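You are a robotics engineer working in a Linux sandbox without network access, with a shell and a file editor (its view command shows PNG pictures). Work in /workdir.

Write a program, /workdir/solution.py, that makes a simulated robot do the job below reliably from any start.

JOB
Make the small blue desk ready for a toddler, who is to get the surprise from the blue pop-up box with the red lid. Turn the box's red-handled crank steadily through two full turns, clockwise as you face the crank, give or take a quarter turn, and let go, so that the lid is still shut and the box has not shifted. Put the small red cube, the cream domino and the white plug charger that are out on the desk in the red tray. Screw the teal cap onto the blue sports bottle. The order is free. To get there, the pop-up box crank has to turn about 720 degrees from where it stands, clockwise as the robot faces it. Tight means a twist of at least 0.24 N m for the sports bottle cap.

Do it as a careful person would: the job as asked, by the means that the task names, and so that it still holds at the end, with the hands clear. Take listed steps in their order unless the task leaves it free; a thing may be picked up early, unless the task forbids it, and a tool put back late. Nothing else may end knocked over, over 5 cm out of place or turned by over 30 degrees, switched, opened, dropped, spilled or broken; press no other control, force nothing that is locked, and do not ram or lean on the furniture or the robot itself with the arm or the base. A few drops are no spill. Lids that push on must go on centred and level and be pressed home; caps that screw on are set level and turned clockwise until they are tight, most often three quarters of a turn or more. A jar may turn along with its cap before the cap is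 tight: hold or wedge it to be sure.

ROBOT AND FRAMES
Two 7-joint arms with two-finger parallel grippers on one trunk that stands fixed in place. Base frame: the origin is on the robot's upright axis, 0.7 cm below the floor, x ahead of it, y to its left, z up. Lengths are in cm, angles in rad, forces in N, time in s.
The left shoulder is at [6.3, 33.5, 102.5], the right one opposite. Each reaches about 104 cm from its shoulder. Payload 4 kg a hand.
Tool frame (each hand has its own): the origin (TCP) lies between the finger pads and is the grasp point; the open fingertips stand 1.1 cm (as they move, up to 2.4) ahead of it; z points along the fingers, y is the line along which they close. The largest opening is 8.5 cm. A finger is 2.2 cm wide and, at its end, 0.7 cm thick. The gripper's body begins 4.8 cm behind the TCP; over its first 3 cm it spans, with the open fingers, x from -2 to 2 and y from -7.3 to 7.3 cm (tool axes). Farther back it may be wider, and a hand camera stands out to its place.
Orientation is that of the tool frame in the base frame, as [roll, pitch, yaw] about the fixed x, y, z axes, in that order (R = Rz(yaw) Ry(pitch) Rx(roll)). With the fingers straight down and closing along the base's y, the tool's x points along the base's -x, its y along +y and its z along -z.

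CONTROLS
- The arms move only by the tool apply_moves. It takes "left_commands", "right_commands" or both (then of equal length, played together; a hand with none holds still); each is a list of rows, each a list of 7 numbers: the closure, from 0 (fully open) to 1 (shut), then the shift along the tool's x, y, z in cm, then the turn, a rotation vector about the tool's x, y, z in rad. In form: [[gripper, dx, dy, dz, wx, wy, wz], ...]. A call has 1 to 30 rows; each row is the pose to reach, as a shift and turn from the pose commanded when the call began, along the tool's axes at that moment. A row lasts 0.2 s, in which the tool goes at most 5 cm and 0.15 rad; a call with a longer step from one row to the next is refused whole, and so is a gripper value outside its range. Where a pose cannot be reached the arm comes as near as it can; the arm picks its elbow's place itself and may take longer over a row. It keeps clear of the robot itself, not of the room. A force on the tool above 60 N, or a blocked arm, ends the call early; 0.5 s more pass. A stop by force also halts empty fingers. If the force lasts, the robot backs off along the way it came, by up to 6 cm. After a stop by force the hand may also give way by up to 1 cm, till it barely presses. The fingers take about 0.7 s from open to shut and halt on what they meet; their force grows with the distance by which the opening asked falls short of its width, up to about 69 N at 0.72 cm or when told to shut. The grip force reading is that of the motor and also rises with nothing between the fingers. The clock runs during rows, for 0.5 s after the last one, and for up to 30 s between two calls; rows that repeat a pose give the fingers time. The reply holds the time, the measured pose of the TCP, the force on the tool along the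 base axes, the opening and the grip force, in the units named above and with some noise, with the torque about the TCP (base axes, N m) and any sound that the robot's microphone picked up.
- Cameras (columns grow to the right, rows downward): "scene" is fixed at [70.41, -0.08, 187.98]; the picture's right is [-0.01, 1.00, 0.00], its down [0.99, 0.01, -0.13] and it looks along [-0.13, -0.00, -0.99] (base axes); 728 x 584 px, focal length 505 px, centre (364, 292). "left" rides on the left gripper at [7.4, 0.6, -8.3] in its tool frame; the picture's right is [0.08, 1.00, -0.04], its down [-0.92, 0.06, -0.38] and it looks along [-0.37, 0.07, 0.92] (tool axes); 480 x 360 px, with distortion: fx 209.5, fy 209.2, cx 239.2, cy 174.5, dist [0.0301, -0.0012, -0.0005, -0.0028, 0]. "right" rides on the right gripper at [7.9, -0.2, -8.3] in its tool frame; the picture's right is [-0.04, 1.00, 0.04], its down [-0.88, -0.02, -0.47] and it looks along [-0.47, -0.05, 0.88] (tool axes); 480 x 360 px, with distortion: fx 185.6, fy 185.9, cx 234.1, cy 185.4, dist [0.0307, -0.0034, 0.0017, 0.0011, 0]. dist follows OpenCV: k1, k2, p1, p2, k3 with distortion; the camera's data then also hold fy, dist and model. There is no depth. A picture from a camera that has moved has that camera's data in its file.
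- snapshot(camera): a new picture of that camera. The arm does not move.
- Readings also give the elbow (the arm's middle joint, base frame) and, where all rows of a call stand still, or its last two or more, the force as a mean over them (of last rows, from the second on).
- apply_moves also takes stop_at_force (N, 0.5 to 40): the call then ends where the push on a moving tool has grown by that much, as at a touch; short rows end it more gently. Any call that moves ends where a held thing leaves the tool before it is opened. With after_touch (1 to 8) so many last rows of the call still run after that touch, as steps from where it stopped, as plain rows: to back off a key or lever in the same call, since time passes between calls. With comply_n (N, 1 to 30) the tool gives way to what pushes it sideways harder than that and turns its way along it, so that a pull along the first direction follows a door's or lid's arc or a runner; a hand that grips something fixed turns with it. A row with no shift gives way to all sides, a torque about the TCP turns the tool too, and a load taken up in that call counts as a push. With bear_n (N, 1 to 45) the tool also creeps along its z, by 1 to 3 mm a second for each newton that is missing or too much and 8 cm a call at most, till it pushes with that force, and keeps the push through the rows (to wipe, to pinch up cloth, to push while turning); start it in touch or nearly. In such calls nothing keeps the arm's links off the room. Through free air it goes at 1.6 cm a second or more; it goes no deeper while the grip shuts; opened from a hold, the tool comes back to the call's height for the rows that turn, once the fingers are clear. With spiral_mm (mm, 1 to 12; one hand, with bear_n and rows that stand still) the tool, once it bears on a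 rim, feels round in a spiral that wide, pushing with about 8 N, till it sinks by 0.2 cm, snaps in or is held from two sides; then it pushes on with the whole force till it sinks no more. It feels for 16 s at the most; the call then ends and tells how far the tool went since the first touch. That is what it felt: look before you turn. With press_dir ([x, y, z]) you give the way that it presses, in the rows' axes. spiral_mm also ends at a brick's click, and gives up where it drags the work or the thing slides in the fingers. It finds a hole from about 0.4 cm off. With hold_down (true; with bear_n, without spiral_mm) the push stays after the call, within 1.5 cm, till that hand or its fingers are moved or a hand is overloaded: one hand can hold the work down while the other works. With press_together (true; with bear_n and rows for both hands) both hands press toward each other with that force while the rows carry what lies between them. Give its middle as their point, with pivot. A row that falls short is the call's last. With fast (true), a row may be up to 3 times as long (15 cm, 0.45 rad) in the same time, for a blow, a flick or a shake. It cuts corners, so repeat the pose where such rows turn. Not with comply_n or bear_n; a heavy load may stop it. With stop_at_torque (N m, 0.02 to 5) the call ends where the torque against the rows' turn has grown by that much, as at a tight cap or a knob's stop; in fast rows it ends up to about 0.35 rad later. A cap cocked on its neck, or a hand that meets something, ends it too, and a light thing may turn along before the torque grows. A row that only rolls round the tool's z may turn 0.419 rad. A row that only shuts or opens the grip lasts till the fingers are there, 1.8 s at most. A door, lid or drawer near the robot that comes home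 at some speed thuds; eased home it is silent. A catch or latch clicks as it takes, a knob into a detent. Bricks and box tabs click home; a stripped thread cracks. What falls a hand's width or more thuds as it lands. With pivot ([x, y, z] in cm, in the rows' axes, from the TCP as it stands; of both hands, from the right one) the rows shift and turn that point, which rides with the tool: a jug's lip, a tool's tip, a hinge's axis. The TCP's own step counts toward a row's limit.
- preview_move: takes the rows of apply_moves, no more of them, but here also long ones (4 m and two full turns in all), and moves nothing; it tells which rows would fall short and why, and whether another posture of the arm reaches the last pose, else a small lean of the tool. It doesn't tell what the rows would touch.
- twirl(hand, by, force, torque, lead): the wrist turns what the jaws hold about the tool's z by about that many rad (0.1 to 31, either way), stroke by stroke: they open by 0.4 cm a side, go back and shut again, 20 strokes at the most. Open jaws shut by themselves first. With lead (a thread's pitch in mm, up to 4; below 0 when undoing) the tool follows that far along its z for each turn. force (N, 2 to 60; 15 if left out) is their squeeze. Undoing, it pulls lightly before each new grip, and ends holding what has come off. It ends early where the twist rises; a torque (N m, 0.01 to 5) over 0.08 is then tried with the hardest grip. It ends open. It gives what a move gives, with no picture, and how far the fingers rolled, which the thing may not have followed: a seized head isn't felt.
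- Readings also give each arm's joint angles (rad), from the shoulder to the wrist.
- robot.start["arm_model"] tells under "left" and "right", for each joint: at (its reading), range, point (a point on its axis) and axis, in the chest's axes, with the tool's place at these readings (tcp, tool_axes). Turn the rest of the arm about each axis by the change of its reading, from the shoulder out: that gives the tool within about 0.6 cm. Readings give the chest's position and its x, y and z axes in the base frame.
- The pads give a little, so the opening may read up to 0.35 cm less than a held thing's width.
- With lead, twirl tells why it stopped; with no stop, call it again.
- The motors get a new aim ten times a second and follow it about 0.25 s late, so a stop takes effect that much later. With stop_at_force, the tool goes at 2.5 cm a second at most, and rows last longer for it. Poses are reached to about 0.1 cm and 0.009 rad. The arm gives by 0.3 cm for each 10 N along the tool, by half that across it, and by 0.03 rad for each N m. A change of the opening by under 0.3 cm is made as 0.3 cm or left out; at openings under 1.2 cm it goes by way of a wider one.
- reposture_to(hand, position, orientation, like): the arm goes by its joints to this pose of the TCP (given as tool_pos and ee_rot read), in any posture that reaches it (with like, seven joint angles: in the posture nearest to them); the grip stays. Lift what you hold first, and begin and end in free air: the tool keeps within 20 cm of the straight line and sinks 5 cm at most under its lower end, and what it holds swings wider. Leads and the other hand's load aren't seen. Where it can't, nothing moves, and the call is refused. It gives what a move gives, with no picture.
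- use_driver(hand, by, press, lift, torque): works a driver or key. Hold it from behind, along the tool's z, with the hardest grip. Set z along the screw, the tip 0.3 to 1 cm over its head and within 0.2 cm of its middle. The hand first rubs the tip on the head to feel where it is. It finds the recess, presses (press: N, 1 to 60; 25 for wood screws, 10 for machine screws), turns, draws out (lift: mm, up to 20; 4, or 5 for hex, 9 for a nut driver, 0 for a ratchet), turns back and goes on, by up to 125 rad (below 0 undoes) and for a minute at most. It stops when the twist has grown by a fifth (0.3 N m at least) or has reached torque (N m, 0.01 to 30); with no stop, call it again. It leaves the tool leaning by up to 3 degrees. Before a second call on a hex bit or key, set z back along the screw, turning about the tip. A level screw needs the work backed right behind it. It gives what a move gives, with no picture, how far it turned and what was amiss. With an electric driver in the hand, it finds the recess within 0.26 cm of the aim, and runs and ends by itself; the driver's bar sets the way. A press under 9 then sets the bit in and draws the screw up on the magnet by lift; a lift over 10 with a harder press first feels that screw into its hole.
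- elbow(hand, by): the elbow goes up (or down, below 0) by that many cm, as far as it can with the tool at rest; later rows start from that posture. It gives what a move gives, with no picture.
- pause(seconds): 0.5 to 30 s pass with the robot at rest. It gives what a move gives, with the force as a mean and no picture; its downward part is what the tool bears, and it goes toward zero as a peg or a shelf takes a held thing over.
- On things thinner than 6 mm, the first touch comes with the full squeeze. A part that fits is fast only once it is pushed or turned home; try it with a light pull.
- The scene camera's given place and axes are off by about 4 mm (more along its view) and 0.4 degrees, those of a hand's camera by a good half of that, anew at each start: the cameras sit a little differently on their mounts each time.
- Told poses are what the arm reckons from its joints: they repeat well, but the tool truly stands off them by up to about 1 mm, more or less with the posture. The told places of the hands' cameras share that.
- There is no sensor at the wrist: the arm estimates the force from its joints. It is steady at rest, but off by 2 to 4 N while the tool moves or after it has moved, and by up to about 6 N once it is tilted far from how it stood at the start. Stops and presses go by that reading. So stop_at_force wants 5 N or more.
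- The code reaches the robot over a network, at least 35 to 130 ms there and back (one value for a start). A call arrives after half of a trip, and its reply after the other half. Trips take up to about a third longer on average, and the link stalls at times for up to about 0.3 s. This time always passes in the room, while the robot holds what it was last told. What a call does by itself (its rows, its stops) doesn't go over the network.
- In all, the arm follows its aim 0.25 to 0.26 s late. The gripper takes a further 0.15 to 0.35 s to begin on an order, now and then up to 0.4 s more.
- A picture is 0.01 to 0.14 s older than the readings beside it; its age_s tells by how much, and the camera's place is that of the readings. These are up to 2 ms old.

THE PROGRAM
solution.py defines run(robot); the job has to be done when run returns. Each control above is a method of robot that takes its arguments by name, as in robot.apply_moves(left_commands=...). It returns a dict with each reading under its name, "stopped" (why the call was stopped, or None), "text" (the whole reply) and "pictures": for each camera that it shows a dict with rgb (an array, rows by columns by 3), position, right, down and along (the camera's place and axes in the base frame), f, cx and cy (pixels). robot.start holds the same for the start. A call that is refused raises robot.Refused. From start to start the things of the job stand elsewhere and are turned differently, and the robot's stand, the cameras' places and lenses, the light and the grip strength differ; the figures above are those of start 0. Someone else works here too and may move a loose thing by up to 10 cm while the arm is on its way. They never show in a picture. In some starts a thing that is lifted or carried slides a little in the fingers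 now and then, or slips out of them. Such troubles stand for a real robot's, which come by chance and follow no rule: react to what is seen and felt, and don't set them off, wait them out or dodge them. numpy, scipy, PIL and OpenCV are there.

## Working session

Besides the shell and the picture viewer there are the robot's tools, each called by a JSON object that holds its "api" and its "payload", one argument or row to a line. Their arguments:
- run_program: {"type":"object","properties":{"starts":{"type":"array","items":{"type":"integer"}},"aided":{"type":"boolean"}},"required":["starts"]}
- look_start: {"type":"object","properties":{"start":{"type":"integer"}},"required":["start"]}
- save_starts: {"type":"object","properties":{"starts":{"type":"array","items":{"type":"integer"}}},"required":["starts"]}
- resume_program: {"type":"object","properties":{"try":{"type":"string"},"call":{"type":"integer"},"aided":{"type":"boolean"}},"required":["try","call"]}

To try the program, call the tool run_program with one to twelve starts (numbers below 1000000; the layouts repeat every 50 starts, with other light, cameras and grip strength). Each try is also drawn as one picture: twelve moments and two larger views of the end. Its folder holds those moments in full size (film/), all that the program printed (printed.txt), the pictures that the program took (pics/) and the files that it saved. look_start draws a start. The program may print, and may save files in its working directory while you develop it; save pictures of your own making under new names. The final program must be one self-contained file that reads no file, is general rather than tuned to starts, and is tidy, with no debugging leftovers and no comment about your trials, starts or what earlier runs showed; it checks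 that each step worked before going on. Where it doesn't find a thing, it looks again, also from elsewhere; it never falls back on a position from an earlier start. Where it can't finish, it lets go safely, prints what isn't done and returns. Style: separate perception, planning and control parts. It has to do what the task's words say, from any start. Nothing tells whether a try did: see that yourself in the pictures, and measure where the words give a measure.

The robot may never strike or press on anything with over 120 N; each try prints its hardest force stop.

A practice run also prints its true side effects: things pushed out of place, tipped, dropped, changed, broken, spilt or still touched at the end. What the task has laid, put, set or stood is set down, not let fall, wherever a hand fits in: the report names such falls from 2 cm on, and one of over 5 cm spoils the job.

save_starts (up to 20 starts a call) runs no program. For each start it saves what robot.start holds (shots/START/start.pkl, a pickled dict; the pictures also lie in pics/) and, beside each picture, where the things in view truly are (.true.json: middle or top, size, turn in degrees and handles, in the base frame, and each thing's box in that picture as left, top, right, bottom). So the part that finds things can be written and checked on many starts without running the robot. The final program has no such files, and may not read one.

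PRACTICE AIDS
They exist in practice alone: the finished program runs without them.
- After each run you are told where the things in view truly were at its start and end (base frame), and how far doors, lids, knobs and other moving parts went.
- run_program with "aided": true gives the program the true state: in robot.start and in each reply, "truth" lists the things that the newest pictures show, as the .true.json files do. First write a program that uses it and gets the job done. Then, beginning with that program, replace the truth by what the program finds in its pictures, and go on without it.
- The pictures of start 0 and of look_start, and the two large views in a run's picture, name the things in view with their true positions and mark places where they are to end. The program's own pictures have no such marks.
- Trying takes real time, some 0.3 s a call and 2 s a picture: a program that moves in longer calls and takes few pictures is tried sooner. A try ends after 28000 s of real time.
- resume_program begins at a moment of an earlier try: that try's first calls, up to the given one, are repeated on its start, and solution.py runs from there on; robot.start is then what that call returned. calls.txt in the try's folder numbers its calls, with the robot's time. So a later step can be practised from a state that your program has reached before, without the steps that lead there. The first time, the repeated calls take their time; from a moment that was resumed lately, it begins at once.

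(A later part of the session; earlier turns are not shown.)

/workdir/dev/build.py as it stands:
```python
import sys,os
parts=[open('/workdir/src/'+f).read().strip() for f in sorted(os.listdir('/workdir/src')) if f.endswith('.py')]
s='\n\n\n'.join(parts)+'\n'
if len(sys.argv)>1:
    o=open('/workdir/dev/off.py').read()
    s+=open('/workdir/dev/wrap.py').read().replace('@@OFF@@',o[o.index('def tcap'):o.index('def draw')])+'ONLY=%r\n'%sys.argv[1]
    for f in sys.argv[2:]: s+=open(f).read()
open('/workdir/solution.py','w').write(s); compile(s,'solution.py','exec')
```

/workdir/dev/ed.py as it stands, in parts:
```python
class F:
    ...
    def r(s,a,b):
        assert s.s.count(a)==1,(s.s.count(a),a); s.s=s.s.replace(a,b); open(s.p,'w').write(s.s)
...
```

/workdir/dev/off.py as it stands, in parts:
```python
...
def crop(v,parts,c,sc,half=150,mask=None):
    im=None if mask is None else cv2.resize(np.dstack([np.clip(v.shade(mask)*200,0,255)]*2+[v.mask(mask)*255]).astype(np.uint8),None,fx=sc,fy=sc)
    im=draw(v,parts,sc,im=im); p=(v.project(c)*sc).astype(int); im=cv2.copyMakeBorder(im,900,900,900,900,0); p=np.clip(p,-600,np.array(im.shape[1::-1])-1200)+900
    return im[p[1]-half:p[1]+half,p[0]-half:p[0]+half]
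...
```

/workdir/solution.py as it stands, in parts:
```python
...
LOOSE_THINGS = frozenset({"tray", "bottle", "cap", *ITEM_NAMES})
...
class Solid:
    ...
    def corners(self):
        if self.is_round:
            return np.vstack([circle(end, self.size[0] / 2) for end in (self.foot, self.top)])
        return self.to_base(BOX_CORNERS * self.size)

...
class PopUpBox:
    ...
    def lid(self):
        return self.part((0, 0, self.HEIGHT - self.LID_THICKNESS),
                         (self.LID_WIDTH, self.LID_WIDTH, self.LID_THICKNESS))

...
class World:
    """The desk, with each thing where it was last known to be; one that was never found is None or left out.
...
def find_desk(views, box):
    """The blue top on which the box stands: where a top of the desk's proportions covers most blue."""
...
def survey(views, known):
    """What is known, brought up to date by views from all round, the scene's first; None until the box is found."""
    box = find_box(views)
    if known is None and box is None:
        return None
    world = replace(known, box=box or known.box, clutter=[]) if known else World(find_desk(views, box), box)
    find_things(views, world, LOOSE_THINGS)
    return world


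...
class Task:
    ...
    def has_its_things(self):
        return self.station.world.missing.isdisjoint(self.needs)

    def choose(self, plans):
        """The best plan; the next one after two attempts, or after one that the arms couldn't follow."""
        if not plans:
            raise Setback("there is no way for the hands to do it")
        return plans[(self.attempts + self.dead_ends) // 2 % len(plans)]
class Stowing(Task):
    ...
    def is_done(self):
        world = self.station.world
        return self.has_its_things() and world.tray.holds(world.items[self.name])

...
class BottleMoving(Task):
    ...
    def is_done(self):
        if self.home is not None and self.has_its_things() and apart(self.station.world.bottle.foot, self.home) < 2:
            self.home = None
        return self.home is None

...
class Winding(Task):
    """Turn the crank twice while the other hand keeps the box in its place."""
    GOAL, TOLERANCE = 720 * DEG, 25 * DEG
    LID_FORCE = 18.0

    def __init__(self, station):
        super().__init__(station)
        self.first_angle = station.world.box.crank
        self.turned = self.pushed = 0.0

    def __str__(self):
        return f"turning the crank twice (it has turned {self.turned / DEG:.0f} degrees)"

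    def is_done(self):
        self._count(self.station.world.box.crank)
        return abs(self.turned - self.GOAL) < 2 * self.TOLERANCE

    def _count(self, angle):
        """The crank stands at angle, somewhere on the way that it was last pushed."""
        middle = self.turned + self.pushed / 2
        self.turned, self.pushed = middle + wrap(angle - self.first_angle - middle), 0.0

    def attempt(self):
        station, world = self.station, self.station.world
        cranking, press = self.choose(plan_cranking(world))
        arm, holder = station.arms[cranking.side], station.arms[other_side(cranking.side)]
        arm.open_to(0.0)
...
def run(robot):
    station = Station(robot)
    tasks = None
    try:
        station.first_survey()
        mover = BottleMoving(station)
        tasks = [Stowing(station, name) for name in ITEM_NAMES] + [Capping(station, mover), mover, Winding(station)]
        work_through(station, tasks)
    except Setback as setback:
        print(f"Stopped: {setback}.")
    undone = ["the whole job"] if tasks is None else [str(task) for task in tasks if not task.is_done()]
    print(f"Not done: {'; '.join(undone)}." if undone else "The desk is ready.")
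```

```bash
cd /workdir && sed -n 306,404p src/b_perception.py && sed -n '/^class PopUpBox/,/^class Bottle/p' src/a_geometry.py | head -80
```

```text
def find_crank(views, box):
    """The crank's angle, or None if its handle isn't to be seen."""
    angles, scores = np.arange(-180, 180, 4) * DEG, []
    for angle in angles:
        turned = replace(box, crank=angle)
        points = np.vstack([turned.handle + (turned.handle_corners() - turned.handle) * k for k in (0.4, 0.9)])
        scores.append(np.mean([view.sees(points, [box.body.grown(0.3)])
                               * (view.sample(view.mask("red"), view.project(points)) - 0.4)
                               * np.clip(view.sample(view.shade("red"), view.project(points)), 0.25, 0.5)
                               for view in views]))
    return angles[np.argmax(scores)] if max(scores) > 0.03 else None


def is_lid_red(views, points):
    """Which points are red in two views and at least reddish in the third, where a sheen may pale them."""
    votes = np.sum([coloured([view], "red", points)[0] for view in views], axis=0)
    return (votes > 1) & coloured(views, "reddish", points)[0]


def wide_red_patches(views):
    """The widest red patches on which the views agree, each at the height where it is widest."""
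    area = Solid(np.array([65.0, rough_desk_middle(views[0])[1], 0.0]), (70, 100, 0))
    grid = np.array([level_grid(area, z, 0.6) for z in np.arange(68.0, 104.0, 0.75)])
    room = np.array([ndimage.distance_transform_edt(ndimage.binary_fill_holes(level), 0.6)
                     for level in is_lid_red(views, grid)])
    room = ndimage.uniform_filter(room, 3)
    while room.max() > 2:
        middle = grid[np.unravel_index(room.argmax(), room.shape)]
        near = level_grid(Solid(middle, (22, 22, 0)), middle[2])
        yield from (patch for _, patch in patches(is_lid_red(views, near), near, 1)[:1])
        room[np.linalg.norm((grid - middle)[..., :2], axis=-1) < 10] = 0


def lid_shift(view, box, reach=28):
    """By about how many pixels the red lid in a view lies off the box's."""
    lid = view.silhouette(box.lid.corners()).astype(np.float32)
    red = cv2.GaussianBlur((view.mask("red") - 0.5) * view.clear, (0, 0), 2)
    return np.subtract(cv2.minMaxLoc(cv2.matchTemplate(np.pad(red, reach), lid, cv2.TM_CCORR))[3], reach)


class BoxFit(NamedTuple):
    """A fitted box, and the centres that bring the views into line with it."""
    support: float
    has_handle: bool
    box: PopUpBox
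    centres: np.ndarray


def line_up(views, box):
    """Fit a guess of the box; the scene view, whose mounting is most in doubt, is shifted onto it."""
    scene, told = views[0], views[0].centre
    for asked in (views[1:], views):
        box = fit_box(asked, box, (1, 1, 1.5, 0.7, 0.1, 0.01), 1.5)[0]
        scene.centre = scene.centre + lid_shift(scene, box)
    crank = find_crank(views, box)
    box, support, shifts = fit_box(views, replace(box, crank=crank or 0.0), (1, 1, 1.5, 0.7, 0.1, 0.2), 0.6)
    centres, scene.centre = [view.centre for view in views] + shifts, told
    return BoxFit(support, crank is not None, box, centres)


def find_box(views):
    """The box, known by its square red lid and its handle, or None; it also brings the views into line.

    Other red things may run into the lid in a view, so a poor fit is tried again nearer to each hand and farther.
    """
    guesses = [PopUpBox(lid.foot, max(lid.size[1] / PopUpBox.LID_WIDTH, 11.5), wrap(4 * lid.yaw) / 4)
               for lid in islice(wide_red_patches(views), 3)]
    best = None
    while guesses and (best is None or best.support < 0.85):
        fit = max((line_up(views, box) for box in guesses), key=lambda each: each.support)
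        if best is not None and fit.support < best.support + 0.02:
            break
        best, top = fit, fit.box.lid_top
        guesses = [replace(fit.box, lid_top=top + share * (view.eye - top))
                   for share, view in product((-0.05, 0.05), views[1:])]
    if best is None or best.support < 0.55 or not best.has_handle:
        return None
    for view, centre in zip(views, best.centres):
        view.centre = centre
    return best.box


def find_desk(views, box):
    """The blue top on which the box stands: where a top of the desk's proportions covers most blue."""
    level, cell = box.body.foot[2], 0.5
    size = np.multiply(DESK_SHAPE, level)
    best = (-1.0,)
    for yaw in box.yaw + np.arange(-12, 13, 2) * DEG:
        grid = level_grid(Solid(box.body.foot, (*2 * size[:2], 0), yaw), level, cell)
        votes = [view.sample(view.mask("blue"), view.project(grid)) for view in views]
        blue = (np.sum(votes, axis=0) / np.maximum(np.sum([view.sees(grid) for view in views], axis=0), 2)) ** 2
        cover = ndimage.uniform_filter(blue, (size[:2] / cell).astype(int), mode="constant")
        if cover.max() > best[0]:
            best = (cover.max(), grid[cover > 0.995 * cover.max()].mean(axis=0), yaw)
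    return Solid(at_height(best[1], 0), tuple(size), best[2])


# --- The bottle and its cap --------------------------------------------------

class PopUpBox:
    """A cubic toy whose x runs along the crank's shaft, away from the crank.

    Its parts are given as shares of its edge. The crank's angle counts
    clockwise from upright, as one faces the crank.
    """
    lid_top: np.ndarray
    edge: float
    yaw: float
    crank: float = 0.0
    HEIGHT, LID_WIDTH, LID_THICKNESS = 1.04, 1.03, 0.03
    SHAFT_HEIGHT, THROW = 0.54, 0.27
    HANDLE_OUT, HANDLE_LENGTH, HANDLE_RADIUS = 0.25, 0.23, 0.06

    @property
    def body(self):
        width, height = self.LID_WIDTH * self.edge, self.HEIGHT * self.edge
        return Solid(self.lid_top - UP * height, (width, width, height), self.yaw)

    def part(self, foot, size):
        return Solid(self.body.to_base(np.multiply(foot, self.edge)),
                     tuple(np.multiply(size, self.edge)), self.yaw)

    @property
    def lid(self):
        return self.part((0, 0, self.HEIGHT - self.LID_THICKNESS),
                         (self.LID_WIDTH, self.LID_WIDTH, self.LID_THICKNESS))

    @property
    def latch(self):
        return self.part((0, 0.57, 0.99), (0.23, 0.14, 0.06))

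    @property
    def hub(self):
        """The middle of the circle on which the handle's middle runs."""
        return self.part((-0.5 - self.HANDLE_OUT, 0, self.SHAFT_HEIGHT), (0, 0, 0)).foot

    @property
    def handle(self):
        return self.hub + turn_about(heading(self.yaw), self.crank) @ UP * self.THROW * self.edge

    def handle_corners(self):
        half = heading(self.yaw) * self.HANDLE_LENGTH * self.edge / 2
        return np.vstack([circle(self.handle + end, self.HANDLE_RADIUS * self.edge,
                                 heading(self.yaw + np.pi / 2), UP, 20) for end in (half, -half)])

    def solids(self):
        size = tuple(np.multiply((0.38, 0.13, 0.13), self.edge))
        foot = self.handle + (heading(self.yaw) * 0.07 - UP * 0.065) * self.edge
        return [self.body, self.latch, Solid(foot, size, self.yaw)]


@dataclass(eq=False)
class Bottle:
```

```bash
cd /workdir && cat > dev/boxnoise.py <<'EOF'
import glob,pickle,numpy as np,sys
for d in sorted(glob.glob('runs/0[23]*_start*')):
    fs=sorted(glob.glob(d+'/world*.pkl'))
    if len(fs)<5: continue
    B=[]
    for f in fs:
        w=pickle.load(open(f,'rb'))
        if w is None: continue
        b=w[2]['box'][2]; B.append([*b['lid_top'],np.degrees(b['yaw']),b['edge']])
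    B=np.array(B)
    print(d[5:],len(B),'last-prev xy %.2f yaw %.1f | last-first xy %.2f yaw %.1f | max xy %.2f yaw %.1f'%(np.linalg.norm(B[-1,:2]-B[-2,:2]),B[-1,3]-B[-2,3],np.linalg.norm(B[-1,:2]-B[0,:2]),B[-1,3]-B[0,3],np.linalg.norm(B[:,:2]-B[0,:2],axis=1).max(),np.abs(B[:,3]-B[0,3]).max()))
EOF
python3 dev/boxnoise.py
```

```text
020_start2 6 last-prev xy 0.03 yaw 0.1 | last-first xy 0.09 yaw 0.1 | max xy 0.09 yaw 0.1
020_start3 7 last-prev xy 0.07 yaw -0.1 | last-first xy 0.08 yaw -0.0 | max xy 0.08 yaw 0.0
020_start4 8 last-prev xy 0.06 yaw 0.0 | last-first xy 0.05 yaw -0.0 | max xy 0.36 yaw 0.1
020_start5 6 last-prev xy 0.03 yaw 0.0 | last-first xy 0.06 yaw 0.0 | max xy 0.06 yaw 0.0
020_start6 12 last-prev xy 0.08 yaw -0.2 | last-first xy 0.14 yaw -0.2 | max xy 0.47 yaw 0.2
020_start7 6 last-prev xy 0.17 yaw -0.2 | last-first xy 0.17 yaw -0.2 | max xy 0.17 yaw 0.2
021_start11 11 last-prev xy 0.01 yaw -0.0 | last-first xy 0.04 yaw 0.1 | max xy 0.04 yaw 0.1
021_start13 7 last-prev xy 0.07 yaw -0.2 | last-first xy 0.06 yaw -0.2 | max xy 0.06 yaw 0.2
021_start14 6 last-prev xy 0.30 yaw -1.2 | last-first xy 0.30 yaw -1.1 | max xy 0.30 yaw 1.1
021_start15 10 last-prev xy 0.26 yaw -0.1 | last-first xy 0.18 yaw -0.2 | max xy 0.25 yaw 0.2
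021_start16 7 last-prev xy 0.09 yaw 0.1 | last-first xy 0.13 yaw 0.0 | max xy 0.13 yaw 0.1
021_start9 7 last-prev xy 0.17 yaw -0.3 | last-first xy 0.17 yaw -0.4 | max xy 0.17 yaw 0.4
022_start10 7 last-prev xy 0.05 yaw -0.0 | last-first xy 0.08 yaw -0.1 | max xy 0.08 yaw 0.1
022_start11 7 last-prev xy 0.09 yaw -0.2 | last-first xy 0.12 yaw -0.2 | max xy 0.12 yaw 0.2
022_start12 7 last-prev xy 0.27 yaw -0.7 | last-first xy 0.30 yaw -0.7 | max xy 0.30 yaw 0.7
022_start17 7 last-prev xy 0.14 yaw -0.3 | last-first xy 0.15 yaw -0.3 | max xy 0.15 yaw 0.3
022_start18 8 last-prev xy 0.10 yaw -3.9 | last-first xy 0.10 yaw -4.0 | max xy 0.10 yaw 4.0
022_start19 11 last-prev xy 0.64 yaw -0.5 | last-first xy 0.12 yaw 0.0 | max xy 0.56 yaw 0.6
022_start56 13 last-prev xy 0.30 yaw 0.1 | last-first xy 0.22 yaw 0.0 | max xy 0.28 yaw 0.1
023_start100 9 last-prev xy 0.07 yaw -0.0 | last-first xy 0.10 yaw -0.0 | max xy 0.10 yaw 0.0
023_start101 6 last-prev xy 0.05 yaw -0.0 | last-first xy 0.05 yaw 0.0 | max xy 0.05 yaw 0.1
023_start102 8 last-prev xy 0.07 yaw -0.2 | last-first xy 0.08 yaw -0.1 | max xy 0.08 yaw 0.1
023_start103 7 last-prev xy 0.03 yaw -0.0 | last-first xy 0.06 yaw -0.1 | max xy 0.06 yaw 0.1
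023_start104 7 last-prev xy 0.12 yaw -0.1 | last-first xy 0.12 yaw -0.1 | max xy 0.13 yaw 0.1
023_start105 6 last-prev xy 0.15 yaw 0.1 | last-first xy 0.17 yaw 0.1 | max xy 0.17 yaw 0.1
023_start107 8 last-prev xy 0.15 yaw -0.5 | last-first xy 0.12 yaw -0.5 | max xy 0.12 yaw 0.5
023_start108 7 last-prev xy 0.04 yaw -1.5 | last-first xy 0.05 yaw -1.7 | max xy 0.07 yaw 1.7
024_start0 11 last-prev xy 0.02 yaw -0.0 | last-first xy 0.02 yaw -0.1 | max xy 0.33 yaw 0.2
024_start13 7 last-prev xy 0.02 yaw -0.0 | last-first xy 0.03 yaw 0.0 | max xy 0.05 yaw 0.1
024_start19 5 last-prev xy 0.03 yaw 0.0 | last-first xy 0.03 yaw 0.0 | max xy 0.03 yaw 0.0
024_start61 5 last-prev xy 0.02 yaw 0.0 | last-first xy 0.05 yaw 0.0 | max xy 0.05 yaw 0.1
025_start0 6 last-prev xy 0.12 yaw -0.0 | last-first xy 0.11 yaw -0.1 | max xy 0.11 yaw 0.1
025_start106 8 last-prev xy 0.09 yaw 0.8 | last-first xy 0.06 yaw 0.8 | max xy 0.06 yaw 0.8
025_start109 7 last-prev xy 0.02 yaw -0.1 | last-first xy 0.04 yaw -0.2 | max xy 0.04 yaw 0.2
025_start113 16 last-prev xy 0.10 yaw 0.3 | last-first xy 0.10 yaw -0.0 | max xy 0.19 yaw 0.4
025_start114 15 last-prev xy 0.02 yaw 0.0 | last-first xy 1.82 yaw -8.9 | max xy 1.83 yaw 8.9
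025_start115 17 last-prev xy 0.27 yaw 0.4 | last-first xy 0.15 yaw 0.3 | max xy 0.26 yaw 0.4
025_start116 7 last-prev xy 0.04 yaw -0.4 | last-first xy 0.10 yaw -0.4 | max xy 0.10 yaw 0.4
025_start119 6 last-prev xy 0.09 yaw 0.0 | last-first xy 0.03 yaw -0.1 | max xy 0.07 yaw 0.1
027_start102 8 last-prev xy 0.03 yaw -0.1 | last-first xy 0.03 yaw -0.1 | max xy 0.05 yaw 0.1
027_start103 11 last-prev xy 0.01 yaw -0.1 | last-first xy 0.09 yaw -0.1 | max xy 0.09 yaw 0.1
027_start106 7 last-prev xy 0.11 yaw 0.2 | last-first xy 0.15 yaw 0.2 | max xy 0.15 yaw 0.2
027_start108 9 last-prev xy 0.05 yaw -1.5 | last-first xy 0.09 yaw -1.5 | max xy 0.09 yaw 1.5
027_start113 8 last-prev xy 0.08 yaw -0.0 | last-first xy 0.04 yaw -0.0 | max xy 0.04 yaw 0.1
027_start114 11 last-prev xy 0.03 yaw 0.0 | last-first xy 0.14 yaw -0.4 | max xy 0.14 yaw 0.4
027_start115 11 last-prev xy 0.22 yaw 0.1 | last-first xy 0.51 yaw 0.0 | max xy 0.51 yaw 0.1
028_start110 7 last-prev xy 0.17 yaw -0.3 | last-first xy 0.15 yaw -0.3 | max xy 0.15 yaw 0.3
028_start111 8 last-prev xy 0.03 yaw -0.0 | last-first xy 0.01 yaw 0.1 | max xy 0.06 yaw 0.1
028_start112 6 last-prev xy 0.17 yaw -0.3 | last-first xy 0.15 yaw -0.3 | max xy 0.15 yaw 0.3
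028_start114 8 last-prev xy 0.13 yaw -0.3 | last-first xy 0.15 yaw -0.3 | max xy 0.15 yaw 0.3
028_start115 8 last-prev xy 0.36 yaw 0.0 | last-first xy 0.37 yaw 0.1 | max xy 0.37 yaw 0.1
028_start117 7 last-prev xy 0.14 yaw -0.0 | last-first xy 0.14 yaw -0.0 | max xy 0.14 yaw 0.1
028_start118 9 last-prev xy 0.06 yaw 0.2 | last-first xy 0.05 yaw 0.3 | max xy 0.05 yaw 0.3
028_start150 9 last-prev xy 0.01 yaw -0.0 | last-first xy 0.20 yaw 0.0 | max xy 0.20 yaw 0.1
028_start166 8 last-prev xy 0.07 yaw -0.0 | last-first xy 0.05 yaw -0.1 | max xy 0.07 yaw 0.1
029_start118 7 last-prev xy 0.04 yaw 0.1 | last-first xy 0.05 yaw 0.0 | max xy 0.05 yaw 0.1
029_start151 8 last-prev xy 0.19 yaw 0.0 | last-first xy 0.22 yaw 0.1 | max xy 0.22 yaw 0.1
029_start20 10 last-prev xy 0.17 yaw -0.4 | last-first xy 0.12 yaw -0.4 | max xy 0.12 yaw 0.4
029_start21 10 last-prev xy 0.09 yaw -0.1 | last-first xy 0.10 yaw -0.1 | max xy 0.10 yaw 0.1
029_start22 9 last-prev xy 0.02 yaw -4.5 | last-first xy 0.17 yaw -13.8 | max xy 0.17 yaw 13.8
029_start23 8 last-prev xy 0.02 yaw -0.1 | last-first xy 0.06 yaw -0.1 | max xy 0.06 yaw 0.1
029_start24 7 last-prev xy 0.10 yaw 0.2 | last-first xy 0.10 yaw -0.0 | max xy 0.10 yaw 0.2
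029_start25 15 last-prev xy 0.01 yaw 0.0 | last-first xy 0.10 yaw -0.4 | max xy 0.11 yaw 0.4
029_start26 8 last-prev xy 0.09 yaw -0.2 | last-first xy 0.08 yaw -0.2 | max xy 0.08 yaw 0.2
029_start27 7 last-prev xy 0.16 yaw -0.3 | last-first xy 0.13 yaw -0.2 | max xy 0.13 yaw 0.2
031_start28 8 last-prev xy 0.11 yaw -0.0 | last-first xy 0.04 yaw -0.0 | max xy 0.07 yaw 0.1
031_start29 6 last-prev xy 0.09 yaw -0.1 | last-first xy 0.12 yaw -0.1 | max xy 0.12 yaw 0.1
031_start30 15 last-prev xy 0.00 yaw -0.1 | last-first xy 0.15 yaw -0.6 | max xy 0.16 yaw 0.6
031_start31 8 last-prev xy 0.00 yaw -0.0 | last-first xy 0.03 yaw -0.0 | max xy 0.05 yaw 0.0
031_start32 7 last-prev xy 0.17 yaw -0.4 | last-first xy 0.14 yaw -0.3 | max xy 0.14 yaw 0.3
031_start33 15 last-prev xy 0.01 yaw 0.0 | last-first xy 0.02 yaw -0.0 | max xy 0.02 yaw 0.1
031_start34 7 last-prev xy 0.19 yaw -0.4 | last-first xy 0.18 yaw -0.5 | max xy 0.18 yaw 0.5
031_start35 16 last-prev xy 0.02 yaw -0.0 | last-first xy 0.03 yaw -0.0 | max xy 0.07 yaw 0.1
031_start36 7 last-prev xy 0.15 yaw -0.6 | last-first xy 0.18 yaw -0.5 | max xy 0.18 yaw 0.5
031_start37 7 last-prev xy 0.08 yaw -0.3 | last-first xy 0.07 yaw -0.2 | max xy 0.07 yaw 0.2
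034_start163 8 last-prev xy 0.09 yaw -0.2 | last-first xy 0.12 yaw -0.2 | max xy 0.12 yaw 0.2
034_start165 10 last-prev xy 0.07 yaw -0.0 | last-first xy 0.07 yaw 0.1 | max xy 0.07 yaw 0.1
034_start168 9 last-prev xy 0.03 yaw 0.0 | last-first xy 0.04 yaw 0.0 | max xy 0.04 yaw 0.1
034_start30 9 last-prev xy 0.06 yaw -0.3 | last-first xy 0.08 yaw -0.3 | max xy 0.08 yaw 0.3
034_start31 8 last-prev xy 0.03 yaw -0.0 | last-first xy 0.07 yaw -0.0 | max xy 0.07 yaw 0.0
034_start33 8 last-prev xy 0.04 yaw -2.6 | last-first xy 0.02 yaw -2.7 | max xy 0.06 yaw 2.7
034_start35 8 last-prev xy 0.04 yaw -0.0 | last-first xy 0.07 yaw -0.0 | max xy 0.08 yaw 0.1
034_start82 7 last-prev xy 0.08 yaw -0.6 | last-first xy 0.15 yaw -0.6 | max xy 0.16 yaw 0.6
035_start22 10 last-prev xy 0.09 yaw 0.1 | last-first xy 1.20 yaw -4.3 | max xy 1.20 yaw 4.3
```

```bash
cd /workdir && cat dev/ed.py && grep -n "def raise_level" -A14 src/a_geometry.py && grep -n "^def apart" -A4 src/a_geometry.py && grep -n "def corners" -A8 src/a_geometry.py && sed -n 322,386p src/e_job.py
```

```text
class F:
    def __init__(s,k):
        import glob; s.p=glob.glob('/workdir/src/'+k+'_*.py')[0] if len(k)==1 else k; s.s=open(s.p).read()
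    def r(s,a,b):
        assert s.s.count(a)==1,(s.s.count(a),a); s.s=s.s.replace(a,b); open(s.p,'w').write(s.s)
    def span(s,a,b,new):
        assert s.s.count(a)==1,(s.s.count(a),a); i=s.s.index(a); j=s.s.index(b,i+1) if b else len(s.s); s.s=s.s[:i]+new+s.s[j:]; open(s.p,'w').write(s.s)
419:    def raise_level(self, by):
420-        """Correct the desk's height, and with it that of the small things on it."""
421-        self.desk = replace(self.desk, size=tuple(self.desk.size + UP * by))
422-        for solid in [item.body for item in self.items.values()] + [self.tray.outer]:
423-            solid.foot = solid.foot + UP * by
424-        if self.bottle is not None:
425-            self.bottle.height -= by
426-
427-    def stand_bottle(self, bottle):
428-        self.bottle = bottle
429-        if self.is_capped:
430-            self.cap = self.cap.seated_on(bottle)
431-
432-    def outline(self):
433-        """Points round the edge of the desk's top."""
55:def apart(a, b):
56-    """Distance between two points as seen from above."""
57-    return float(np.hypot(a[0] - b[0], a[1] - b[1]))
58-
59-
163:    def corners(self):
164-        if self.is_round:
165-            return np.vstack([circle(end, self.size[0] / 2) for end in (self.foot, self.top)])
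166-        return self.to_base(BOX_CORNERS * self.size)
167-
168-    def rounded_corners(self, radius):
169-        """The corners of a block whose edges are rounded."""
170-        bulges = np.array([way / np.linalg.norm(way) for way in product((0, 1), repeat=3) if any(way)])
171-        signs = np.array(list(product((-1, 1), repeat=3)))[:, None]
    def _find_tray(self, arm):
        """The tray as the hand sees it; the other cameras help if it isn't where it was."""
        station, world = self.station, self.station.world
        views = [station.view(arm.side)]
        tray = fit_tray(views, world, world.tray.outer, 1.0, 0.1)
        if tray is None:
            tray = find_tray(views + [station.view("scene"), station.view(other_side(arm.side))], world)
        return station.confirm("tray", tray)


def reach_round_bottle(station, arm, pose, *then):
    """Look at the bottle from the side and put the open fingers round it."""
    world = station.world
    arm.open_to(FULL_OPENING)
    station.travel(arm, backed_off(pose, 9), then=[pose, *then])
    for back in (6.5, 0.0):
        spread = (0.5, 0.5, 0.001, 0.5 if back and not world.is_capped else 0.001)
        hiders = [world.box.body] + (world.cap.solids() if world.is_capped else [])
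        before = world.bottle
        seen = station.confirm("bottle", fit_bottle([station.view(arm.side)], before, spread, 1.0, hiders))
        pose = pose.shifted(seen.mouth - before.mouth)
        world.stand_bottle(seen)
        arm.move(backed_off(pose, back), step=0.7)


class BottleMoving(Task):
    """Put the bottle back after it has been carried to where both hands reach it."""
    LIFT = 1.7

    def __init__(self, station):
        super().__init__(station, "bottle")
        self.home = None

    def __str__(self):
        return "putting the bottle back"

    def is_done(self):
        if self.home is not None and self.has_its_things() and apart(self.station.world.bottle.foot, self.home) < 2:
            self.home = None
        return self.home is None

    def attempt(self):
        self.carry_to(self.home)

    def carry_to(self, place):
        """Take the bottle by its top and carry it just over the desk."""
        station, world = self.station, self.station.world
        side, poses = self.choose([carry for _, track in bottle_tracks(world, place)
                                   for carry in bottle_carries(world, track)])
        arm = station.arms[side]
        reach_round_bottle(station, arm, *poses)
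        top, height = world.cap.wall if world.is_capped else world.bottle.neck, arm.pose.p[2]
        if self.home is None:
            self.home = world.bottle.foot
        try:
            if not arm.grip(top.size[0], 1.2):
                raise Setback("the fingers didn't close on the bottle")
            self._carry(arm, top, poses[1:])
        finally:
            if arm.load is not None:
                arm.lower_to(height)
            arm.open_to(FULL_OPENING)
            world.stand_bottle(world.bottle.standing_at(arm.pose.p))
            arm.move(backed_off(arm.pose, 8), step=1.0)
        station.rest(arm)
```

```bash
cd /workdir && sed -n '/^class World/,/def raise_level/p' src/a_geometry.py
```

```text
class World:
    """The desk, with each thing where it was last known to be; one that was never found is None or left out.

    The missing things are those that have to be found, or found again, before a hand goes for them.
    """
    desk: Solid
    box: PopUpBox
    tray: Optional[Tray] = None
    bottle: Optional[Bottle] = None
    cap: Optional[Cap] = None
    items: dict = field(default_factory=dict)
    clutter: list = field(default_factory=list)
    missing: frozenset = LOOSE_THINGS

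    @property
    def level(self):
        return self.desk.top[2]

    @property
    def is_capped(self):
        return self.cap is not None and self.cap.foot[2] > self.level + 10

    def enter(self, name, thing):
        """Note where a thing was seen, if it was."""
        if thing is not None:
            self.missing -= {name}
            if name in ITEM_NAMES:
                self.items[name] = thing
            else:
                setattr(self, name, thing)

    def raise_level(self, by):
```

```bash
cd /workdir && python3 - <<'EOF'
exec(open('/workdir/dev/ed.py').read())
e=F('a')
e.r("""    missing: frozenset = LOOSE_THINGS

    @property
    def level""","""    missing: frozenset = LOOSE_THINGS
    is_box_seen_shut: bool = True

    @property
    def level""")
e=F('b')
e.r("""    world = replace(known, box=box or known.box, clutter=[]) if known else World(find_desk(views, box), box)
""","""    world = replace(known, box=box or known.box, clutter=[]) if known else World(find_desk(views, box), box)
    world.is_box_seen_shut = box is not None
""")
e=F('e')
e.r("""        return self.station.world.missing.isdisjoint(self.needs)

""","""        return self.station.world.missing.isdisjoint(self.needs)

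    def shortfalls(self):
        return [] if self.is_done() else [str(self)]

""")
e.r("""    LID_FORCE = 18.0

    def __init__(self, station):
        super().__init__(station)
        self.first_angle = station.world.box.crank
""","""    LID_FORCE = 18.0
    MOST_SHIFT = 1.0

    def __init__(self, station):
        super().__init__(station)
        self.first_angle, self.first_corners = station.world.box.crank, station.world.box.lid.corners()
""")
e.r("""        return abs(self.turned - self.GOAL) < 2 * self.TOLERANCE

""","""        return abs(self.turned - self.GOAL) < 2 * self.TOLERANCE

    def shortfalls(self):
        world, found = self.station.world, super().shortfalls()
        if not world.is_box_seen_shut:
            found.append("seeing that the box's lid is still shut")
        if max(map(apart, world.box.lid.corners(), self.first_corners)) > self.MOST_SHIFT:
            found.append("keeping the box in its place")
        return found

""")
e.r("""[str(task) for task in tasks if not task.is_done()]""","""[each for task in tasks for each in task.shortfalls()]""")
EOF
python3 dev/build.py && python3 -c "import solution" && awk 'length>120' solution.py | wc -l && diff -r src /tmp/src_042 | head -50
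```

```text
0
diff -r src/a_geometry.py /tmp/src_042/a_geometry.py
401d400
<     is_box_seen_shut: bool = True
diff -r src/b_perception.py /tmp/src_042/b_perception.py
714d713
<     world.is_box_seen_shut = box is not None
diff -r src/e_job.py /tmp/src_042/e_job.py
167,169d166
<     def shortfalls(self):
<         return [] if self.is_done() else [str(self)]
< 
603d599
<     MOST_SHIFT = 1.0
607c603
<         self.first_angle, self.first_corners = station.world.box.crank, station.world.box.lid.corners()
---
>         self.first_angle = station.world.box.crank
617,624d612
<     def shortfalls(self):
<         world, found = self.station.world, super().shortfalls()
<         if not world.is_box_seen_shut:
<             found.append("seeing that the box's lid is still shut")
<         if max(map(apart, world.box.lid.corners(), self.first_corners)) > self.MOST_SHIFT:
<             found.append("keeping the box in its place")
<         return found
< 
714c702
<     undone = ["the whole job"] if tasks is None else [each for task in tasks for each in task.shortfalls()]
---
>     undone = ["the whole job"] if tasks is None else [str(task) for task in tasks if not task.is_done()]
```

{"api": "run_program", "payload": {
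  "starts": [414,458,535,586]
}}

```text
start 414: the program ran to its end; ended at 564 s after 322 calls; force stops 0; side effects: none; picture: runs/043_start414/film.png
truly, at the start (base frame, cm): pop-up box crank middle [48.8, -26.3, 76.6], turned to 0.0 degrees (shut 0.0, open 360.0); cube block middle [61.9, -16.6, 68.9], turned 88.0 degrees; domino tray middle [54.6, -10.2, 68.7], turned 92.0 degrees; domino middle [67.4, -3.6, 68.0], turned 176.0 degrees; domino tray top [54.6, -10.2, 68.0], turned 92.0 degrees; plug charger middle [67.4, 3.5, 68.7], turned -174.0 degrees; sports bottle middle [77.9, -50.7, 79.2], turned 78.0 degrees; pop-up box lid middle [57.2, -26.9, 80.1], turned to 0.5 degrees (shut 0.0, open 115.0); sports bottle cap middle [52.6, -45.6, 70.0], turned -96.0 degrees; pop-up box middle [57.2, -27.1, 73.7], turned 174.0 degrees
truly, at the end (base frame, cm): pop-up box crank middle [48.9, -26.3, 76.6], turned to 719.8 degrees (shut 0.0, open 360.0); cube block middle [54.6, -15.0, 69.3], turned -179.0 degrees; domino tray middle [54.6, -10.2, 68.7], turned 92.0 degrees; domino middle [54.4, -6.0, 68.3], turned -179.0 degrees; domino tray top [54.6, -10.2, 68.0], turned 92.0 degrees; plug charger middle [54.9, -10.8, 69.0], turned -178.0 degrees; sports bottle middle [77.6, -50.7, 79.2], turned 75.0 degrees
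truly, parts that move: pop-up box crank turns from 0 (shut) to 360 (open) degrees: 0 at the start, 0 to 719.8 on the way, 719.8 at the end; pop-up box lid turns from 0 (shut) to 115 (open) degrees: 0.5 at the start, 0 to 0.5 on the way, 0 at the end; small desk drawer slides from 0 (shut) to 280 (open) mm: 0 at the start, 0 to 0 on the way, 0 at the end; pop-up box frog slides from 0 (shut) to 93 (open) mm: 1 at the start, 1 to 1 on the way, 1 at the end
Setback in putting the domino in the tray: the domino isn't where it was.
The desk is ready.

start 458: the program ran to its end; ended at 547 s after 312 calls; force stops 0; side effects: none; picture: runs/043_start458/film.png
truly, at the start (base frame, cm): pop-up box crank middle [48.9, -19.7, 86.9], turned to 0.0 degrees (shut 0.0, open 360.0); cube block middle [61.8, -3.6, 78.2], turned 5.0 degrees; domino tray middle [78.2, -8.7, 77.9], turned 151.0 degrees; domino middle [66.3, 18.1, 77.0], turned -115.0 degrees; domino tray top [78.2, -8.7, 77.0], turned 151.0 degrees; plug charger middle [58.2, 18.7, 77.9], turned 104.0 degrees; sports bottle middle [87.5, -45.0, 90.3], turned -44.0 degrees; pop-up box lid middle [58.6, -19.4, 90.9], turned to 0.5 degrees (shut 0.0, open 115.0); pop-up box middle [58.6, -19.6, 83.5], turned -179.0 degrees
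truly, at the end (base frame, cm): pop-up box crank middle [49.0, -19.6, 86.9], turned to 721.0 degrees (shut 0.0, open 360.0); cube block middle [77.4, -8.3, 78.6], turned 61.0 degrees; domino tray middle [78.2, -8.7, 77.9], turned 151.0 degrees; domino middle [72.6, -5.6, 77.4], turned -119.0 degrees; domino tray top [78.2, -8.7, 77.0], turned 151.0 degrees; plug charger middle [82.6, -10.9, 78.3], turned 47.0 degrees; sports bottle middle [87.6, -45.0, 90.3], turned -45.0 degrees; pop-up box lid middle [58.7, -19.3, 90.8], turned to 0.0 degrees (shut 0.0, open 115.0); pop-up box middle [58.7, -19.5, 83.5], turned -179.0 degrees
truly, parts that move: pop-up box crank turns from 0 (shut) to 360 (open) degrees: 0 at the start, 0 to 721 on the way, 721 at the end; pop-up box lid turns from 0 (shut) to 115 (open) degrees: 0.5 at the start, 0 to 0.5 on the way, 0 at the end; small desk drawer slides from 0 (shut) to 321 (open) mm: 0 at the start, 0 to 0 on the way, 0 at the end; pop-up box frog slides from 0 (shut) to 107 (open) mm: 1.1 at the start, 1.1 to 1.1 on the way, 1.1 at the end
The desk is ready.

start 535: the program ran to its end; ended at 527 s after 291 calls; force stops 0; side effects: none; picture: runs/043_start535/film.png
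truly, at the start (base frame, cm): pop-up box crank middle [47.8, -13.0, 78.7], turned to 0.0 degrees (shut 0.0, open 360.0); cube block middle [74.0, -0.8, 70.8], turned 36.0 degrees; domino tray middle [59.2, 14.4, 70.5], turned 167.0 degrees; domino middle [62.3, 25.9, 69.8], turned 172.0 degrees; domino tray top [59.2, 14.4, 69.8], turned 167.0 degrees; plug charger middle [57.4, 1.8, 70.5], turned -115.0 degrees; sports bottle middle [85.3, -23.4, 81.2], turned -4.0 degrees; pop-up box lid middle [56.5, -12.8, 82.2], turned to 0.5 degrees (shut 0.0, open 115.0); pop-up box middle [56.5, -13.0, 75.6], turned -180.0 degrees; sports bottle cap middle [53.7, -32.4, 71.9], turned -90.0 degrees
truly, at the end (base frame, cm): pop-up box crank middle [47.9, -12.9, 78.7], turned to 721.1 degrees (shut 0.0, open 360.0); cube block middle [58.5, 14.6, 71.1], turned -13.0 degrees; domino tray middle [59.2, 14.4, 70.5], turned 167.0 degrees; domino middle [54.2, 15.6, 70.1], turned 76.0 degrees; domino tray top [59.2, 14.4, 69.8], turned 167.0 degrees; plug charger middle [63.5, 13.3, 70.9], turned 76.0 degrees; sports bottle middle [85.4, -23.5, 81.2], turned -1.0 degrees
truly, parts that move: pop-up box crank turns from 0 (shut) to 360 (open) degrees: 0 at the start, 0 to 721.1 on the way, 721.1 at the end; pop-up box lid turns from 0 (shut) to 115 (open) degrees: 0.5 at the start, 0 to 0.5 on the way, 0 at the end; small desk drawer slides from 0 (shut) to 289 (open) mm: 0 at the start, 0 to 0 on the way, 0 at the end; pop-up box frog slides from 0 (shut) to 96 (open) mm: 1 at the start, 1 to 1 on the way, 1 at the end
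The desk is ready.

start 586: the program ran to its end; ended at 535 s after 321 calls; force stops 0; side effects: none; picture: runs/043_start586/film.png
truly, at the start (base frame, cm): pop-up box crank middle [48.4, -24.0, 80.0], turned to 0.0 degrees (shut 0.0, open 360.0); cube block middle [83.0, -17.1, 72.0], turned 96.0 degrees; domino tray middle [56.9, -1.6, 71.8], turned 20.0 degrees; domino middle [55.4, 7.7, 71.0], turned -54.0 degrees; domino tray top [56.9, -1.6, 71.0], turned 20.0 degrees; plug charger middle [52.1, 15.8, 71.7], turned -164.0 degrees; sports bottle middle [63.9, -38.9, 82.7], turned -95.0 degrees; pop-up box lid middle [57.2, -24.1, 83.6], turned to 0.5 degrees (shut 0.0, open 115.0); sports bottle cap middle [53.5, -43.9, 73.1], turned -92.0 degrees; pop-up box middle [57.2, -24.3, 76.9], turned 178.0 degrees; router middle [81.5, 3.0, 79.2], turned -89.0 degrees
truly, at the end (base frame, cm): pop-up box crank middle [48.4, -24.2, 80.0], turned to 723.4 degrees (shut 0.0, open 360.0); cube block middle [57.0, -1.6, 72.4], turned 110.0 degrees; domino tray middle [56.8, -1.6, 71.8], turned 20.0 degrees; domino middle [52.8, -2.9, 71.3], turned -70.0 degrees; domino tray top [56.8, -1.6, 71.0], turned 20.0 degrees; plug charger middle [61.0, -0.1, 72.1], turned 95.0 degrees; sports bottle middle [64.0, -38.7, 82.7], turned -92.0 degrees; sports bottle cap middle [64.2, -38.7, 95.6], turned -1.0 degrees; pop-up box lid middle [57.2, -24.1, 83.5], turned to 0.0 degrees (shut 0.0, open 115.0)
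truly, parts that move: pop-up box crank turns from 0 (shut) to 360 (open) degrees: 0 at the start, 0 to 723.4 on the way, 723.4 at the end; pop-up box lid turns from 0 (shut) to 115 (open) degrees: 0.5 at the start, 0 to 0.5 on the way, 0 at the end; small desk drawer slides from 0 (shut) to 292 (open) mm: 0 at the start, 0 to 0 on the way, 0 at the end; pop-up box frog slides from 0 (shut) to 97 (open) mm: 1 at the start, 1 to 1 on the way, 1 at the end
Setback in putting the domino in the tray: the domino isn't where it was.
The desk is ready.
```

```bash
cd /workdir && cp -r src /tmp/src_043 && md5sum solution.py && ls runs/043_start414 runs/043_start414/film && cat > dev/ends.py <<'EOF'
import sys,glob
from PIL import Image, ImageDraw
out=sys.argv[1]; ds=sys.argv[2:]
W,H=960,300
im=Image.new('RGB',(W*2,H*((len(ds)+1)//2)))
for i,d in enumerate(ds):
    f=Image.open(d+'/film.png').convert('RGB').crop((0,600,1280,1000)).resize((W,H))
    ImageDraw.Draw(f).text((2,2),d.split('_')[-1],fill='white')
    im.paste(f,(W*(i%2),H*(i//2)))
im.save(out)
EOF
python3 dev/ends.py v/ends043.png runs/043_start*
```

```text
a86130ff84034656426d4f6cff6d2b11  solution.py
runs/043_start414:
calls.txt
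film
film.png
pics
printed.txt
solution.py

runs/043_start414/film:
00_0s.png
01_26s.png
02_60s.png
03_85s.png
04_119s.png
05_145s.png
06_207s.png
07_265s.png
08_367s.png
09_430s.png
10_535s.png
11_564s.png
```

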